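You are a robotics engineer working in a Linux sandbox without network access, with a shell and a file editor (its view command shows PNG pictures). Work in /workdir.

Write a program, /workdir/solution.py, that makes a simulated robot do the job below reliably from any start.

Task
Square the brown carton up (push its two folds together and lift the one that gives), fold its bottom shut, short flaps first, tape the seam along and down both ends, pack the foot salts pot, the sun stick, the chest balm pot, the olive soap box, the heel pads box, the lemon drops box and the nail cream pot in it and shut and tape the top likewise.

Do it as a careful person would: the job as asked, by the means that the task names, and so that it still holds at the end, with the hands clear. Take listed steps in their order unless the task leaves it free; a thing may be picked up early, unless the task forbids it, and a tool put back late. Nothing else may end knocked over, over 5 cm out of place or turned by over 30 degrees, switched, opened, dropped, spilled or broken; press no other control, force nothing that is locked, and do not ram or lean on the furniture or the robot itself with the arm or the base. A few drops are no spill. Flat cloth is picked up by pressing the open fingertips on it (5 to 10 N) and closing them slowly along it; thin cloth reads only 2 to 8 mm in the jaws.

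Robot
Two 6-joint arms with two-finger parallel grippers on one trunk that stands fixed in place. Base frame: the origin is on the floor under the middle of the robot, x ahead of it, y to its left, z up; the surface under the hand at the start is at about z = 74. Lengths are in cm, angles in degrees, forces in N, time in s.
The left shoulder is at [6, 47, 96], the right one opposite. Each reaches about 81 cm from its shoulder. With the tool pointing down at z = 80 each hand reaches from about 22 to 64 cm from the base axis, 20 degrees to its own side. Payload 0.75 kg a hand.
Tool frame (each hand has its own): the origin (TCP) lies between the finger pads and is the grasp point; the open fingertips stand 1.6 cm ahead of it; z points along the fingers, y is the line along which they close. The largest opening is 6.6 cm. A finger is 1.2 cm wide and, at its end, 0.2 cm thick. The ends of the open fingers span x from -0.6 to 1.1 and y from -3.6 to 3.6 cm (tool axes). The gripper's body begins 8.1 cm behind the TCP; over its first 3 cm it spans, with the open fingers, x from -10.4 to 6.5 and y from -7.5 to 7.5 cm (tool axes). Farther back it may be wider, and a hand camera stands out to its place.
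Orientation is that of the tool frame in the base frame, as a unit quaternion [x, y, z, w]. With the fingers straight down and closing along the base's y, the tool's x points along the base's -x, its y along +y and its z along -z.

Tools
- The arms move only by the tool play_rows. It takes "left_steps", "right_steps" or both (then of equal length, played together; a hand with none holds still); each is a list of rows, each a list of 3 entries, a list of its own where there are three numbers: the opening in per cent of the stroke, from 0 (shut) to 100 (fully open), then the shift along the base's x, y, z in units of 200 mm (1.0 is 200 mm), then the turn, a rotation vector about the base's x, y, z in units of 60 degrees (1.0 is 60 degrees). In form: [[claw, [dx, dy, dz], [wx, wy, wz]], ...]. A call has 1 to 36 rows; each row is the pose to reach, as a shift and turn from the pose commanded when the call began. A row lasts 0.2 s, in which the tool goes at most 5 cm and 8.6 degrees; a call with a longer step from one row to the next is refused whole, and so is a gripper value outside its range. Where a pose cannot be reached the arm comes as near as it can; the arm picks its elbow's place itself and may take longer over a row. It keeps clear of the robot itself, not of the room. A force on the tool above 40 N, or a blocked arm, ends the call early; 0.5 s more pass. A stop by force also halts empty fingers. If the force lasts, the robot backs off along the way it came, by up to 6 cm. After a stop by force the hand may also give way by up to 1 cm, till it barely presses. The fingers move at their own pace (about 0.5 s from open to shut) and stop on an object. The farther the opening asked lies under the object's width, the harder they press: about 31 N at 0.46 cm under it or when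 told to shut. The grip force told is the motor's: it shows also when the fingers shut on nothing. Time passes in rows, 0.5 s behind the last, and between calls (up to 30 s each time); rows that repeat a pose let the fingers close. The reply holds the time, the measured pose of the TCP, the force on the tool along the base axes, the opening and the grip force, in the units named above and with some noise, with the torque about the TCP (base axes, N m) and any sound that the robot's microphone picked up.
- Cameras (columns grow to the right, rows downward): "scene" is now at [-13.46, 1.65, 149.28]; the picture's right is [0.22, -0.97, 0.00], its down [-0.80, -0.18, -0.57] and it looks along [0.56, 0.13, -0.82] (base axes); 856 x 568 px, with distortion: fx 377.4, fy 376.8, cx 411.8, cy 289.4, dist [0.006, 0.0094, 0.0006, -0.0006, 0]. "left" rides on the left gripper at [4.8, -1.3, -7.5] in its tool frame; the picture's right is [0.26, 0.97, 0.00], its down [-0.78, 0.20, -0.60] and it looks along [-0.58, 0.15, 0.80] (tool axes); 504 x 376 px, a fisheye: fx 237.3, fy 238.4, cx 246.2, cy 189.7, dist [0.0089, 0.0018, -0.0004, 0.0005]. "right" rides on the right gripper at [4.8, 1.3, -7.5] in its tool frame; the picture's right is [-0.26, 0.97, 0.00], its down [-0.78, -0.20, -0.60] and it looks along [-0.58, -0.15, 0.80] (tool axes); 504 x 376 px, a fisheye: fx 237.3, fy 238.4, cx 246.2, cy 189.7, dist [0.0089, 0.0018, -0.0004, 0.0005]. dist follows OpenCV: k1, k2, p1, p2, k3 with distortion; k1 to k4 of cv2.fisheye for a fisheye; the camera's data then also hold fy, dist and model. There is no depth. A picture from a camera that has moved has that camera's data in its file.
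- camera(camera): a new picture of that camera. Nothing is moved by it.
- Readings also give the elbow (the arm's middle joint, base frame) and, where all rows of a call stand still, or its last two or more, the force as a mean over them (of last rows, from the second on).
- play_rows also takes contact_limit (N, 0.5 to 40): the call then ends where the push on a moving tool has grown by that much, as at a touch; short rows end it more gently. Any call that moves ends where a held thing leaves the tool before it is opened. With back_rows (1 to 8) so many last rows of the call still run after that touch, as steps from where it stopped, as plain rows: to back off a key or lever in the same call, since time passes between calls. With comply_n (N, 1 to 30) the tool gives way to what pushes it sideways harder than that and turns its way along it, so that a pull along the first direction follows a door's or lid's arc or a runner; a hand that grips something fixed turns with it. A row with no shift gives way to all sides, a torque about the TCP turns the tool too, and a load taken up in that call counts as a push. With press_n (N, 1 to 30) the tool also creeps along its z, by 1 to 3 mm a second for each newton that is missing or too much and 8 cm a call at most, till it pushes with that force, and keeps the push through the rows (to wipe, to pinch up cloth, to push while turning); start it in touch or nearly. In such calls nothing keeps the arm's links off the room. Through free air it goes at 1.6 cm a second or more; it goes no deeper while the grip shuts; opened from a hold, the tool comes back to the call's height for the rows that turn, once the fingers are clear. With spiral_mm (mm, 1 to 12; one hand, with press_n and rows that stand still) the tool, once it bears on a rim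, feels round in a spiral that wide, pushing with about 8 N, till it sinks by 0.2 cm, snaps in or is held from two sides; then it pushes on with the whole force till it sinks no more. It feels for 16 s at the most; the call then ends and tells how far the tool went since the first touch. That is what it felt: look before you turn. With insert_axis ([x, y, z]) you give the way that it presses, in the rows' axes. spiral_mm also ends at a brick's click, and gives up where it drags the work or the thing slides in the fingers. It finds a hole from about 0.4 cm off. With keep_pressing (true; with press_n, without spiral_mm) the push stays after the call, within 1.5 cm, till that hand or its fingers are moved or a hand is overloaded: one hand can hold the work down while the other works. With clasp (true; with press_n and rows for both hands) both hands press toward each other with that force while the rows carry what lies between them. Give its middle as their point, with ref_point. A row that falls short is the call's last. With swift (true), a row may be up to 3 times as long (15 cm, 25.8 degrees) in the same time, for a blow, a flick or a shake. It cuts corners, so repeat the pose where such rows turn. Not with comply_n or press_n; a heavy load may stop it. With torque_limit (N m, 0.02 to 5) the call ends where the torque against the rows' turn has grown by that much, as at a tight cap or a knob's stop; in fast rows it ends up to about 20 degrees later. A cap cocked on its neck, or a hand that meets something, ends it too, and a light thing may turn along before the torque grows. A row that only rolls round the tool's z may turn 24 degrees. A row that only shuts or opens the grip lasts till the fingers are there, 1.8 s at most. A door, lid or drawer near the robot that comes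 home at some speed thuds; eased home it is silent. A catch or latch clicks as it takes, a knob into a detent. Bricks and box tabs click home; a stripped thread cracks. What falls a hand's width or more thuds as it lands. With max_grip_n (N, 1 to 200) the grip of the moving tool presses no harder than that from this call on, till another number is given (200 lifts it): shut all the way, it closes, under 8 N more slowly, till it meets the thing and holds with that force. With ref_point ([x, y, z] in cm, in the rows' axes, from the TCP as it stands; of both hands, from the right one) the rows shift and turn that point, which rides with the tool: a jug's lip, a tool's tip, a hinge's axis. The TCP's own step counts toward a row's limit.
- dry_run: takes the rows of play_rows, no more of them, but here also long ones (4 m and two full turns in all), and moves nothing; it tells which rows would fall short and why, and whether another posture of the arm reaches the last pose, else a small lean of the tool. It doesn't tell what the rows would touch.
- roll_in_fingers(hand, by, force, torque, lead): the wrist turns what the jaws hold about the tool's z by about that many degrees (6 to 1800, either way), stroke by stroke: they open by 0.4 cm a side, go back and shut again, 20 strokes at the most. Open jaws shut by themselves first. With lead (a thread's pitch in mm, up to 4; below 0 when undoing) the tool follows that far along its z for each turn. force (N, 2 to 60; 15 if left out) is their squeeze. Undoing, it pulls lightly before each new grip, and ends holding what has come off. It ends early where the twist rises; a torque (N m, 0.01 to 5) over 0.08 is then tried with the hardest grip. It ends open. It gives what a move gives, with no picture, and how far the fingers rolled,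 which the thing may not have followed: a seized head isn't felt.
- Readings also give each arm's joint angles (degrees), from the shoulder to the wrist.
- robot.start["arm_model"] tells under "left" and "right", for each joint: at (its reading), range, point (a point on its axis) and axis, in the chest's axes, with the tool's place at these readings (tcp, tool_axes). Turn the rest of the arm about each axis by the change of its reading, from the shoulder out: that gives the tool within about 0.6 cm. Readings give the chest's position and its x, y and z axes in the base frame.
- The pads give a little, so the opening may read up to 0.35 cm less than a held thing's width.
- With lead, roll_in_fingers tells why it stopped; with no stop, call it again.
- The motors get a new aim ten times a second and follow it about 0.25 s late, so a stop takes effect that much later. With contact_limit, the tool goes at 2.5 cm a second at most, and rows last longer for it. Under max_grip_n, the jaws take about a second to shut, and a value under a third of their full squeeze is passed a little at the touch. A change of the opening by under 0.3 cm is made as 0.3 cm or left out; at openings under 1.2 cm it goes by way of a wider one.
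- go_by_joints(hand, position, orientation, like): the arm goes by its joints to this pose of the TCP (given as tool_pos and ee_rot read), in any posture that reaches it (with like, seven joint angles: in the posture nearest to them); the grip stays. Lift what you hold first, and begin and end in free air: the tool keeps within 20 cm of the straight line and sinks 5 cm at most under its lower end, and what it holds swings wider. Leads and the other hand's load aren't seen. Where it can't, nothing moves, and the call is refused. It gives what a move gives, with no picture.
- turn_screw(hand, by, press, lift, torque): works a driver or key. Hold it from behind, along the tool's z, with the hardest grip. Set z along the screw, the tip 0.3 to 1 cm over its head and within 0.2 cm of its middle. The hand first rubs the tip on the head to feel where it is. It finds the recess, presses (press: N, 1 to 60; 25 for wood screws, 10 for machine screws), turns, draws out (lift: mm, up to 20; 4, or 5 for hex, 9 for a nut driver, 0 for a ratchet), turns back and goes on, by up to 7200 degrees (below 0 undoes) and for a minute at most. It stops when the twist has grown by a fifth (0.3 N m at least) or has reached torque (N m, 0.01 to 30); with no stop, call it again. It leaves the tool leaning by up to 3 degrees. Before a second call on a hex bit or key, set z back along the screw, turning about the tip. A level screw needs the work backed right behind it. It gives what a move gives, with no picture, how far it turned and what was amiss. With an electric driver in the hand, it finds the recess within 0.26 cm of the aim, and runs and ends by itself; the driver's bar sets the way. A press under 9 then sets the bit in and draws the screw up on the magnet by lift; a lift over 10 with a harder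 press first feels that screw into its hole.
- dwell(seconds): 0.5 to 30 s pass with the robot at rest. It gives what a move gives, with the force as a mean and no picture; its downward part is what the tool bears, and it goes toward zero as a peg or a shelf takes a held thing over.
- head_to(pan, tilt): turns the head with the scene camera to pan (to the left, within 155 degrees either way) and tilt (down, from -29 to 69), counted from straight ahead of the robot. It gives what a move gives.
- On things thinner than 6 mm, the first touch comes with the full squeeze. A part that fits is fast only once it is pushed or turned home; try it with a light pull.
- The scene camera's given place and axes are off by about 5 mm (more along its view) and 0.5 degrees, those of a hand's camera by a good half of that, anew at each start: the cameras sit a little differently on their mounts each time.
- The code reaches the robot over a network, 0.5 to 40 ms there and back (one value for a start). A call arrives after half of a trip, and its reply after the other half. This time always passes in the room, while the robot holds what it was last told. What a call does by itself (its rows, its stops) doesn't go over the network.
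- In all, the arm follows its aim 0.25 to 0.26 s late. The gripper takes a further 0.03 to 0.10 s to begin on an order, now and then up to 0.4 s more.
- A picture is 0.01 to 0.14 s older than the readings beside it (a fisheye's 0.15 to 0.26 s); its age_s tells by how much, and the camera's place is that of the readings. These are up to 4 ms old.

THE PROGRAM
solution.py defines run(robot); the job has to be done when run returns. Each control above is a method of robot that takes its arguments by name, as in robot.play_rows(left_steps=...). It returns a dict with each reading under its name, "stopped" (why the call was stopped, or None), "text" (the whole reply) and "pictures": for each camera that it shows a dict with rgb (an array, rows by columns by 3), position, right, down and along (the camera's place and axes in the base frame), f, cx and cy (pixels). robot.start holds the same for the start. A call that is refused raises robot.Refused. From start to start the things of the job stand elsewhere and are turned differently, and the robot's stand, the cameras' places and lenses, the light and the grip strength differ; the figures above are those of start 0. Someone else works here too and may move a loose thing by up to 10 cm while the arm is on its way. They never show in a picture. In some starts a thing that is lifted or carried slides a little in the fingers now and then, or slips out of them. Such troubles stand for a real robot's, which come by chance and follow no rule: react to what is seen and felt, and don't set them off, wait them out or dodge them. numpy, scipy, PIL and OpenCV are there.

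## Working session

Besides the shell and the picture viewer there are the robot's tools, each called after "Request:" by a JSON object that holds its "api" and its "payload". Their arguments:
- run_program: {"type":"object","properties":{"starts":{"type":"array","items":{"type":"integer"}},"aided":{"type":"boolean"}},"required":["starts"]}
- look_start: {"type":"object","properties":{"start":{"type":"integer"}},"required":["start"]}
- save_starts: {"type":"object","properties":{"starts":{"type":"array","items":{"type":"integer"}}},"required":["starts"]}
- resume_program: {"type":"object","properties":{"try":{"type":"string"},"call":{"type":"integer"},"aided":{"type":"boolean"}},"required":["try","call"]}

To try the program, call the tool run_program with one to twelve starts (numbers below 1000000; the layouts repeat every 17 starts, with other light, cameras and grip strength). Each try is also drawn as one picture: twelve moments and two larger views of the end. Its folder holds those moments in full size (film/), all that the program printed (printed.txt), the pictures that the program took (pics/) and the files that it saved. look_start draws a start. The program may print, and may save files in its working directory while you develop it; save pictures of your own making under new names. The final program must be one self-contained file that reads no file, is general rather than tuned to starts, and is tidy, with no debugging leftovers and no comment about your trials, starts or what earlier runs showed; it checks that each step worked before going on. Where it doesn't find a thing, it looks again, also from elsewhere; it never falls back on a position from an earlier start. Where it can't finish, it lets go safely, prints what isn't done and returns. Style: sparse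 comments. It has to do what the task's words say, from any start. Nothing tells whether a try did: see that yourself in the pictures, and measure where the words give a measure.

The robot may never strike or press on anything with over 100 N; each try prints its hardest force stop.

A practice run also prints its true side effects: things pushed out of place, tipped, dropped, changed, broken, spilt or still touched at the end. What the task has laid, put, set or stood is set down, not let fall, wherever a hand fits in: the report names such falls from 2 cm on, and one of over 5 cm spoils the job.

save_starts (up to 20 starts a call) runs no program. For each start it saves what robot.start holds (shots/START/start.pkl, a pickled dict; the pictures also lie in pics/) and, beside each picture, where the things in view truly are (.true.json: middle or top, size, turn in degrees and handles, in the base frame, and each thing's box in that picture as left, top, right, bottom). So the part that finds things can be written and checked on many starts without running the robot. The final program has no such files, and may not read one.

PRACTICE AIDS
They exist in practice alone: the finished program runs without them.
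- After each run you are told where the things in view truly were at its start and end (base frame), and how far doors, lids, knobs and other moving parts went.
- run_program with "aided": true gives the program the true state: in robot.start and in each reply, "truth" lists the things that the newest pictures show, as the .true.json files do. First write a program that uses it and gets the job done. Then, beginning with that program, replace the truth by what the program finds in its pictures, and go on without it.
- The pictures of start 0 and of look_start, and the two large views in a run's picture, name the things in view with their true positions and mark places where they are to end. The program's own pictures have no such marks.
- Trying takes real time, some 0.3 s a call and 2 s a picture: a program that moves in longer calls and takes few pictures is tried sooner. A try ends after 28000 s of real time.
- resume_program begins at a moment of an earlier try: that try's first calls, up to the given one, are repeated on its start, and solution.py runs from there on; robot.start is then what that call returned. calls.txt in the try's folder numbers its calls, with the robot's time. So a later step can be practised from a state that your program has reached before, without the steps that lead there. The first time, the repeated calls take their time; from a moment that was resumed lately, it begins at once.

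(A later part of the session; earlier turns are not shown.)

Request:
{"api": "resume_program", "payload": {"try": "146_start55", "call": 913, "aided": true}}

```text
start 55: the program crashed; ended at 1539 s after 32 calls; force stops 2, the hardest at 51 N; side effects: none; picture: runs/147_start55/film.png
truly, at the start (base frame, cm): foot salts pot middle [58.7, -1.2, 78.6], turned -24.0 degrees; brown carton inside top [38.0, 6.0, 82.7], turned -90.0 degrees; sun stick middle [62.8, -23.2, 77.9], turned 92.0 degrees; chest balm pot middle [60.6, 33.2, 76.8], turned -178.0 degrees; olive soap box middle [33.7, 31.1, 78.6], turned 66.0 degrees; heel pads box middle [56.9, -26.5, 78.4], turned 78.0 degrees; lemon drops box middle [42.3, -29.1, 77.9], turned 69.0 degrees; nail cream pot middle [37.9, 22.3, 77.4], turned -175.0 degrees; brown carton back bottom flap middle [33.6, -9.0, 76.0], turned to 0.0 degrees (shut 90.0, open 0.0); brown carton back wall middle [42.5, -9.0, 76.0], turned to 178.0 degrees (shut 90.0, open 0.0); brown carton left bottom flap middle [34.0, 9.5, 75.7], turned to 0.0 degrees (shut 90.0, open 0.0); brown carton left wall middle [42.5, 9.5, 75.7], turned to 2.0 degrees (shut 90.0, open 0.0); packing board middle [42.5, -1.5, 74.4], turned -90.0 degrees; brown carton back top flap middle [51.4, -9.0, 76.0], turned to 0.0 degrees (shut 90.0, open 0.0); brown carton front bottom flap middle [33.6, 6.0, 75.1], turned to 0.0 degrees (shut 90.0, open 0.0); brown carton left top flap middle [51.0, 9.5, 75.7], turned to 0.0 degrees (shut 90.0, open 0.0)
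truly, at the end (base frame, cm): brown carton middle [48.0, -6.0, 80.1], turned -46.0 degrees; red tape gun middle [30.1, -25.2, 79.4], turned -25.0 degrees; brown carton back top flap middle [40.1, -14.4, 85.2], turned to 90.2 degrees (shut 90.0, open 0.0); brown carton right top flap middle [47.7, -16.9, 84.8], turned to 89.9 degrees (shut 90.0, open 0.0); brown carton back wall middle [37.3, -17.1, 80.1], turned to 91.9 degrees (shut 90.0, open 0.0); brown carton right wall middle [50.5, -19.6, 80.1], turned to 88.1 degrees (shut 90.0, open 0.0); brown carton front top flap middle [45.3, -8.7, 85.2], turned to 90.2 degrees (shut 90.0, open 0.0); brown carton left top flap middle [37.6, -6.2, 84.8], turned to 89.9 degrees (shut 90.0, open 0.0)
truly, parts that move: brown carton back bottom flap turns from 90 (shut) to 0 (open) degrees: 0 at the start, 0 to 0 on the way, 0 at the end; brown carton back wall turns from 90 (shut) to 0 (open) degrees: 178 at the start, 91.9 to 178 on the way, 91.9 at the end; brown carton left bottom flap turns from 90 (shut) to 0 (open) degrees: 0 at the start, 0 to 0 on the way, 0 at the end; brown carton left wall turns from 90 (shut) to 0 (open) degrees: 2 at the start, 2 to 88.1 on the way, 88.1 at the end; brown carton back top flap turns from 90 (shut) to 0 (open) degrees: 0 at the start, 0 to 90.3 on the way, 90.2 at the end; brown carton front bottom flap turns from 90 (shut) to 0 (open) degrees: 0 at the start, 0 to 0 on the way, 0 at the end; brown carton left top flap turns from 90 (shut) to 0 (open) degrees: 0 at the start, 0 to 90 on the way, 89.9 at the end; brown carton front top flap turns from 90 (shut) to 0 (open) degrees: 90.3 at the start, 90.2 to 90.3 on the way, 90.2 at the end
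Traceback (most recent call last):
  File "solution.py", line 2751, in run
    b.hop(arm,arm.joints); j.seek_gun(); way=j.grasp_gun(j.retrieving_way)
                           ~~~~~~~~~~^^
  File "solution.py", line 1449, in seek_gun
    raise Failed('the tape gun is not to be found')
<run_path>.Failed: the tape gun is not to be found
```

```bash
cd /workdir && ls && wc -l src/* && ls runs | tail -5 && df -h . | tail -1
```

```text
L.py
U.py
c1.py
c10.py
c11.py
c12.py
c13.py
c14.py
c15.py
c16.py
c17.py
c18.py
c19.py
c2.py
c20.py
c21.py
c22.py
c23.py
c24.py
c25.py
c26.py
c27.py
c28.py
c29.py
c3.py
c30.py
c31.py
c32.py
c33.py
c34.py
c35.py
c36.py
c37.py
c38.py
c39.py
c4.py
c40.py
c41.py
c42.py
c43.py
c44.py
c45.py
c46.py
c47.py
c48.py
c49.py
c5.py
c50.py
c51.py
c52.py
c53.py
c54.py
c55.py
c56.py
c57.py
c58.py
c59.py
c6.py
c60.py
c61.py
c62.py
c63.py
c64.py
c65.py
c66.out
c66.py
c67.py
c68.py
c69.py
c7.py
c70.py
c71.py
c72.py
c73.py
c74.py
c75.py
c76.py
c77.py
c78.py
c79.py
c8.py
c80.py
c81.py
c82.py
c83.py
c84.py
c85.py
c86.py
c9.py
cal62.pkl
cal62b.pkl
cd.py
cn.py
e.py
e2.py
e2_main.py
e3.py
e4.py
e5.py
e_wall.py
ed.py
fake.py
fin.py
hd.py
lg.sh
lib0.py
ls2.py
mk2.py
mk3.py
mont.py
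old
p.py
peek_sol.py
pics
pm.py
pm2.py
q.py
runs
shots
sl.py
solution.py
src
start0
t1.py
tools.py
unused.py
v
wrapl.py
    92 src/a_geom.py
   166 src/b_space.py
   327 src/c_arm.py
    88 src/d_fit.py
   138 src/dev.py
   141 src/e_calib.py
   235 src/f_items.py
    89 src/f_jgun.py
   161 src/f_shell.py
   180 src/g_bench.py
   225 src/h_goods.py
   391 src/i_fold.py
   309 src/j_tape.py
    98 src/k_turn.py
    52 src/l_pack.py
    49 src/m_job.py
  2741 total
143_start55
144_start55
145_start55
146_start55
147_start55
/dev/vda        252G  3.7G   78G   5% /
```

```bash
cd /workdir && cat src/j_tape.py
```

```text
# ---------------------------------------------------------------- the tape gun

ROLLER, HANDLE, NOSE, BALANCE = vec(13.75, -5, 77.8), vec(-4.3, -1.85, 77.8), vec(15.5, -5, BOARD), vec(3.2, -1, 77.6)
DROOP, DANGLING, GUN_WEIGHT = 40, 25.2, 4.2
GUN_BALLS = vec(*((3.75 + 3 * cos(a), .95 + 3 * sin(a), 77.8, 2.9) for a in range(0, 360, 45)), (13.75, -5, 77.8, 2.6),
                (11, -1, 77.8, 2.8), *((x, -1.85, 77.8, 2) for x in (-14, -11, -8)))
DANGLING_BALLS = vec((0, 0, -4, 2), (0, 0, -13, 5), (0, 0, -22, 3))
HANGING_EDGES = joined(
    ring(3.75, .95, 80.2, 5.3, 14, STEP), ring(3.75, .95, 80.2, 3.6, 12, EITHER), ring(14, -5, 80.3, 1.4, 6, STEP),
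    edges([((-15, -2.8, 76.4), (-3, -2.8, 76.4), STEP, 6), ((-15, -1, 79.1), (-9, -1, 79.1), STEP, 3),
           ((-15.4, -1, 76.6), (-15.4, -1, 79), STEP, 1)]))

# The roller's place along the seam and its height, the gun's lean, and the push along and down.
# On the left wall, a lean under 45 degrees brings the blade to the tape.
BESIDE = (-18, 1, 8)
TO_THE_WALL = ((-14.5, -4.2, 15), (-12.5, -4.2, 15, 4), (-11.8, -4.2, 15, 9), (-11.8, -3, 15, 9))
UP_THE_WALL = ((-11.8, 0, 15, 9), (-12.5, 1, 15, 3))
ONTO_THE_TOP = ((-12.3, 3, 15), (-9.5, 3.2, 25), (-9.5, 1.8, 30, 0, 8), (-8.5, 1.8, 30, 3, 8), (-3, 1.8, 30, 3, 8))
ALONG_THE_TOP = ((7, 1.7, 36, 3, 8), (12.6, 1.5, 48, 3, 8))
ROUND_THE_EDGE = ((13.5, 2.6, 54), (15, 1.5, 66), (14.6, -1.6, 68))
DOWN_THE_WALL = ((13.5, -1.1, 68), (12.2, -.9, 68, -9), (12.2, -2.4, 68, -9, 3))
CUT, TAIL = ((12.2, 0, 68, -9), (12.2, 0, 38, -8), (14, 0, 38)), 2.2
AWAY = ((18, -2, 35), (17, 7, 25))

# How far above the raising way the gun comes down again, so that its nose doesn't meet the board steeply.
LANDING = 3, 3, 3, 2, 1.3, 1

# Steps for over_flaps that make room for the roller.
BESIDE_THE_SEAM = (HOLDING, (-1, 2.5, 2.8), (5.5, 0, 2.8), (5.5, 0, .9), (5.5, 0, .9, 20))


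def gun_hold(droop):
    """The tool's pose as seen from the roller, when the gun droops so far in the jaws."""
    return Pose(HANDLE - ROLLER, ry(-droop) @ rz(180) @ DOWN, 0)


def raising_way(gun, roll, aside):
    """Lifts the handle while the nose rests: first the gun swivels in the jaws, then the hand tips along."""
    handle, way = on_gun(gun, HANDLE), []
    for t in np.linspace(0, 1, 6):
        G = gun.R @ rz(-25 * t) @ ry(DROOP * t / .6)
        way.append(Pose(vec(*handle[:2] + (0, aside * t), BOARD + G[2] @ (HANDLE - NOSE)),
                        G @ rx(roll * (1 - t)) @ gun_hold(min(DROOP * t / .6, DROOP)).R, 0))
    return way + [shifted(way[-1], vec(0, aside / 3.5, 5))]


def on_edge(gun):
    return abs(gun.R[2, 2]) < .7


def handle_pinches(gun):
    """Poses that pinch the handle, each with the tool's axes that bring the jaws level."""
    for lean, tilt, skew in itertools.product((0, 25, -25), (0, 20, -20, 40, -40, 55, -55), (0, 12, -12)):
        R = rz(skew) @ frame(-Z, -gun.R[:, 2] if on_edge(gun) else gun.R[:, 1])
        yield Pose(gun.p, R @ rx(lean) @ ry(tilt), 0), R @ ry(tilt)


def hoisting_ways(gun, home):
    """Ways to hoist a gun till it dangles nose down in the jaws, lay it down with its nose ahead and slide it home.

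    One that was taken on edge comes down on edge, and is tipped over before the jaws open."""
    def arc(lying, ahead, reach, angle):
        return vec(*(lying.p + (ahead - reach * cos(angle)) * lying.R[:, 0])[:2], max(BOARD + DANGLING * sin(angle), lying.p[2] + 1))

    if on_edge(gun):
        low, end = shifted(home, vec(0, -3, 4)), Pose(home.p + (0, 1.7, 3.8), home.R @ rx(-45) @ DOWN)
    else:
        low, end = home, Pose(home.p, home.R @ DOWN)
    laying = [Pose(arc(low, DANGLING, DANGLING + 4, a), home.R @ ry(-min(a, 45)) @ DOWN, 0) for a in (78, 68, 58, 45, 30, 10)]
    for (pinch, R), z, ahead, about in itertools.product(handle_pinches(gun), (109, 121, 104), (DANGLING, 12, 0), (0, 180)):
        rising = [Pose(arc(gun, ahead, ahead, a), R, 0) for a in (30, 60, 90)]
        top = Pose(vec(*rising[-1].p[:2], z), R, 0)
        over = Pose(vec(*laying[0].p[:2], z), home.R @ ry(-10) @ DOWN, 0)
        half = between(top, over, .5)
        yield (*pinch_way(pinch, 5.4), pinch, *rising, top, half._replace(R=rz(about) @ half.R), over, *laying,
               *pinch_way(end, 0, .8), pinch_way(end, STROKE)[0])


def find_hold(view, tool, hold):
    """How the gun hangs in the jaws, if it is near this hold."""
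    def changed(x):
        R = turn((0, x[3], x[4]))
        return hold._replace(p=hold.p - x[:3], R=R @ hold.R)

    def model(x):
        held = changed(x)
        points = (HANGING_EDGES.points - ROLLER - held.p) @ held.R @ tool.R.T + tool.p
        return [sketch(view, HANGING_EDGES._replace(points=points))]

    x, score = best_search(model, [(.8, 0, 0, droop, 0) for droop in (0, -8, 8)], (1, .2, .5, 4, 1.5), 12)
    return changed(x) if score.sum() > 7 else None


class Taper(Folder):
    def rolling(self, y, z, lean, along=0, down=0):
        lean = min(lean, self.steepest)
        G, hold = rx(-lean) @ rz(180) @ ry(90), self.gun_hold
        push = (vec(0, along, -down), -hold.p @ hold.R) if along or down else None
        return self.carton.at(Pose(vec(max(0, lean - 38) / 75, y, z) + G @ hold.p, G @ hold.R, 0, push))

    def roller(self):
        """Where the roller is on the carton."""
        tool, hold = self.right.pose, self.gun_hold
        return (tool.p - tool.R @ hold.R.T @ hold.p - self.carton.top) @ self.carton.R

    def see_gun(self, expected):
        self.note_gun(find_gun([self.body.look(), self.body.look(self.right)], expected))
        return self.gun

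    def with_gun(self, way, **how):
        """Moves the hand that holds the tape gun."""
        body, arm = self.body, self.right
        done = body.move(arm, way, **how)
        if not done:
            body.grip(arm, 0)
        if arm.opening < 1.5:
            arm.empty()
            self.note_gun(None)
            raise Failed('the tape gun slipped')
        if not done:
            raise Failed('the tape gun was stopped')

    def roll(self, steps, speed=.8):
        """Returns the sounds that it made."""
        self.body.sounds = []
        self.with_gun([self.rolling(*step) for step in steps], speed=speed, spin=5, hold=1)
        heard = list(self.body.sounds)  #D gunlog(self, steps[-1])
        return heard

    def seam_in_reach(self):
        """Also settles how far the gun leans at the left wall, where the arm's reach ends."""
        steps = BESIDE, *TO_THE_WALL, *ONTO_THE_TOP, *ALONG_THE_TOP, *ROUND_THE_EDGE, *DOWN_THE_WALL, *AWAY
        blocks = self.body.obstacles('carton', *GUN_PARTS)
        for self.steepest in (68, 64, 60, 56):
            if self.leeway(self.right, [self.rolling(*step) for step in steps], blocks, 0) > 1:
                return True
        return False

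    def gun_way(self):
        hold, blocks = gun_hold(DROOP), self.body.obstacles(*GUN_PARTS)[2:]
        hanging = carried(GUN_BALLS, Pose(-HANDLE @ hold.R, hold.R.T))
        ways = [raising_way(self.gun, -roll, aside) + [self.rolling(*BESIDE)] for aside in (7, 5, 3) for roll in range(11)]
        return self.roomiest(self.right, [pinch_way(way[0], STROKE, 9) + way for way in ways], .8, GUN_PARTS,
                             lambda way: min(gap(carried(hanging, pose), blocks) for pose in filled(way[4:])) - .4)

    def retrieving_way(self):
        """The hand and the gun may brush the carton, which gives way."""
        carton, touched = self.body.things['carton'], (*GUN_PARTS, 'carton')
        blocks = [*self.body.obstacles(*touched)[2:], carton._replace(half=carton.half - (2, 2, 0))]
        parts = list(gun_blocks(self.gun).values())[1:]

        def spare(way):
            hands = np.vstack([hand_balls(pose, way[1].grip) for pose in filled(way)])
            return min(gap(hand_balls(way[1], way[1].grip), parts), gap_between(hands, self.left.balls(self.left.q)),
                       gap(np.vstack([hands, *(DANGLING_BALLS + (*pose.p, 0) for pose in filled(way[5:10]))]), blocks))

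        gun = shifted(self.gun, max(0, self.floor(self.gun.p) + 2.4 - self.gun.p[2]) * Z)
        return self.roomiest(self.right, hoisting_ways(gun, self.gun_home), .7, touched, spare)

    def grasp_gun(self, plan):
        """Looks the gun over and shuts the hand on it; returns the way that the plan then gives."""
        body, arm = self.body, self.right
        for _ in range(4):
            self.approach(right=plan())
            was = self.gun
            if not self.see_gun(was):
                raise Failed('the tape gun is not where it was')
            if math.dist(was.p, self.gun.p) < 1:
                break
        way = plan()
        if steps_between(arm.aim, way[0], 3, 20) > 1:
            self.approach(right=way)
        if body.move(arm, way[:2], speed=1.2, options=FIRM):
            body.move(arm, way[2])
        if not 1.7 < arm.opening < 2.9 + (self.gun.R[2, 2] < 1):
            body.move(arm, way[1::-1], speed=1.5)
            raise Failed('the hand missed the tape gun')
        return way

    def leave_gun(self, back):
        body, arm = self.body, self.right
        arm.empty()
        body.grip(arm, STROKE)
        body.move(arm, back, speed=2)
        self.see_gun(self.gun_home)

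    def retrieve_gun(self):
        """Takes a gun that has fallen back to its place."""
        arm = self.right
        way = self.grasp_gun(self.retrieving_way)[3:]  #D print('way', *[fm(p.p) for p in way[:7]], fm(turn_of(way[0].R @ DOWN.T)))
        arm.span, arm.holds = arm.opening, vec((0, 0, 0, 3))
        self.with_gun(way[:6], speed=1.2, spin=5, options={'max_grip_n': 20})
        self.with_gun(way[5:-1], speed=1, spin=4, hold=1, options=FIRM)
        self.leave_gun(way[-1])

    def stow_gun(self):
        for tries_left in (3, 2, 1, 0):
            if not self.gun:
                self.seek_gun()
            if astray(self.gun, self.gun_home) < .8:
                return
            if tries_left:
                self.retrieve_gun()
        raise Failed('the tape gun does not lie in its place')

    def take_gun(self):
        arm, self.gun_hold = self.right, gun_hold(DROOP)
        try:
            self.gun_way()
        except Failed:
            self.retrieve_gun()
            self.stow_gun()
        way = self.grasp_gun(self.gun_way)
        arm.load = GUN_WEIGHT / 2, np.zeros(3)
        self.with_gun(way[3:6], speed=1.2, options={'max_grip_n': 10}, hold=1)
        self.with_gun(way[5], options=FIRM, hold=2)
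        self.with_gun(way[6:8], speed=1.2, spin=5)
        arm.load = GUN_WEIGHT, (BALANCE - HANDLE) @ self.gun_hold.R
        self.with_gun(way[8:], speed=2, spin=6)

    def put_gun_back(self):
        body, arm = self.body, self.right
        roller = self.roller()
        if abs(roller[0]) < 6 and roller[1] > -17:
            side = np.sign(roller[1]) * 2.5 * (roller[2] < 1)
            self.roll([(roller[1] + side, roller[2] + .5, 25), (roller[1] + side, 7, 25), (-18, 7, 10), BESIDE], 2.5)
        hold = find_hold(body.look(), arm.pose, self.gun_hold) or self.gun_hold
        self.gun_hold = gun_hold(DROOP)  #D print('hold', hold.p - gun_hold(DROOP).p, turn_of(hold.R @ gun_hold(DROOP).R.T))
        self.gun = shifted(self.gun_home, (hold.p - self.gun_hold.p) * X)
        way = self.gun_way()
        self.with_gun(way[:7:-1], speed=2.5, spin=6)
        body.settle(arm)
        arm.load = GUN_WEIGHT / 2, np.zeros(3)
        self.with_gun([shifted(pose, up * Z) for pose, up in zip(way[7:1:-1], LANDING)], speed=1.2, spin=5)  #D gunlog(self, 'landed')
        self.leave_gun(way[0])

    def lay_strip(self):
        """One strip up the right wall, along the seam and down the left wall; says whether it ran unbroken."""
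        body, arm = self.body, self.right
        if not (pushing(self.left.aim) or self.press_shut()):
            raise Failed('the flaps are not held down')
        body.settle(arm)
        hold = find_hold(body.look(), arm.pose, self.gun_hold)
        if hold is None:
            raise Failed('the tape gun is not to be seen in the hand')
        self.gun_hold = hold  #D print('hold', hold.p - gun_hold(DROOP).p, turn_of(hold.R @ gun_hold(DROOP).R.T))
        if not self.seam_in_reach():
            raise Failed('the seam is out of reach')
        #D print('steepest', self.steepest)
        self.roll(TO_THE_WALL[:1], 2)
        body.settle(arm)
        self.roll(TO_THE_WALL[1:])
        heard = [self.roll(UP_THE_WALL), self.roll(ONTO_THE_TOP)]
        if 'rip' not in heard[1] or not self.hold_down(*BESIDE_THE_SEAM):
            return False
        heard.append(self.roll(ALONG_THE_TOP))
        self.roll(ROUND_THE_EDGE)
        trailing = np.clip(self.roller()[2] - ROUND_THE_EDGE[-1][1], -1, 1.5)
        heard.append(self.roll([(y, z - trailing, *rest) for y, z, *rest in DOWN_THE_WALL])[:1])
        for down in (5, 7):
            if self.roller()[2] > -TAIL:
                self.roll([(12.2, -2.6 - trailing, 68, -9, down)])
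        depth = min(self.roller()[2], -TAIL)
        for more in (0, 8):
            if 'snap' in self.roll([(y, depth, lean - more * (lean < 45), *push) for y, _, lean, *push in CUT]):
                break
        self.roll(AWAY, 2)
        return all('rip' in sounds and 'snap' not in sounds for sounds in heard)

    def tape_seen(self):
        """At which places of the strip there is tape to be seen."""
        views, carton = [self.look()], self.carton
        for arm in (self.left, self.right):
            outward = arm.sign * carton.R[:, 1]
            views.append(self.peek(arm, carton.top + LONG * outward, distance=12, side=unit(outward + Z)))
        return np.any([carton.taped(view) for view in views], 0)

    def seal(self):
        """Folds the upper end shut and tapes it."""
        for tries_left in range(5, -1, -1):
            if self.carton.shut:
                taped = self.tape_seen()  #D print(self.strips, taped * 1)
                if taped.all() and (any(self.strips) or len(self.strips) > 1):
                    break
                if not taped[2:-2].any():
                    self.reopened()
            if not tries_left:
                raise Failed('the seam does not get taped')
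            self.stow_gun()
            if self.carton.shut:
                self.put_in_place()
                self.approach(left=[self.carton.at(over_flaps(*step)) for step in ((0, 3, 8), HOLDING)])
                self.press_shut()
            else:
                self.make_ready_to_fold()
                if not self.fold_flaps():
                    self.reopened()
                    continue
            views = self.see_carton(self.right)
            if self.carton.gapes(views) or not self.seam_in_reach():
                self.reopened()
                continue
            self.take_gun()  #D gunlog(self, 'ready')
            self.strips.append(self.lay_strip())
            self.put_gun_back()
            self.lift_off()
            self.see_carton()
```

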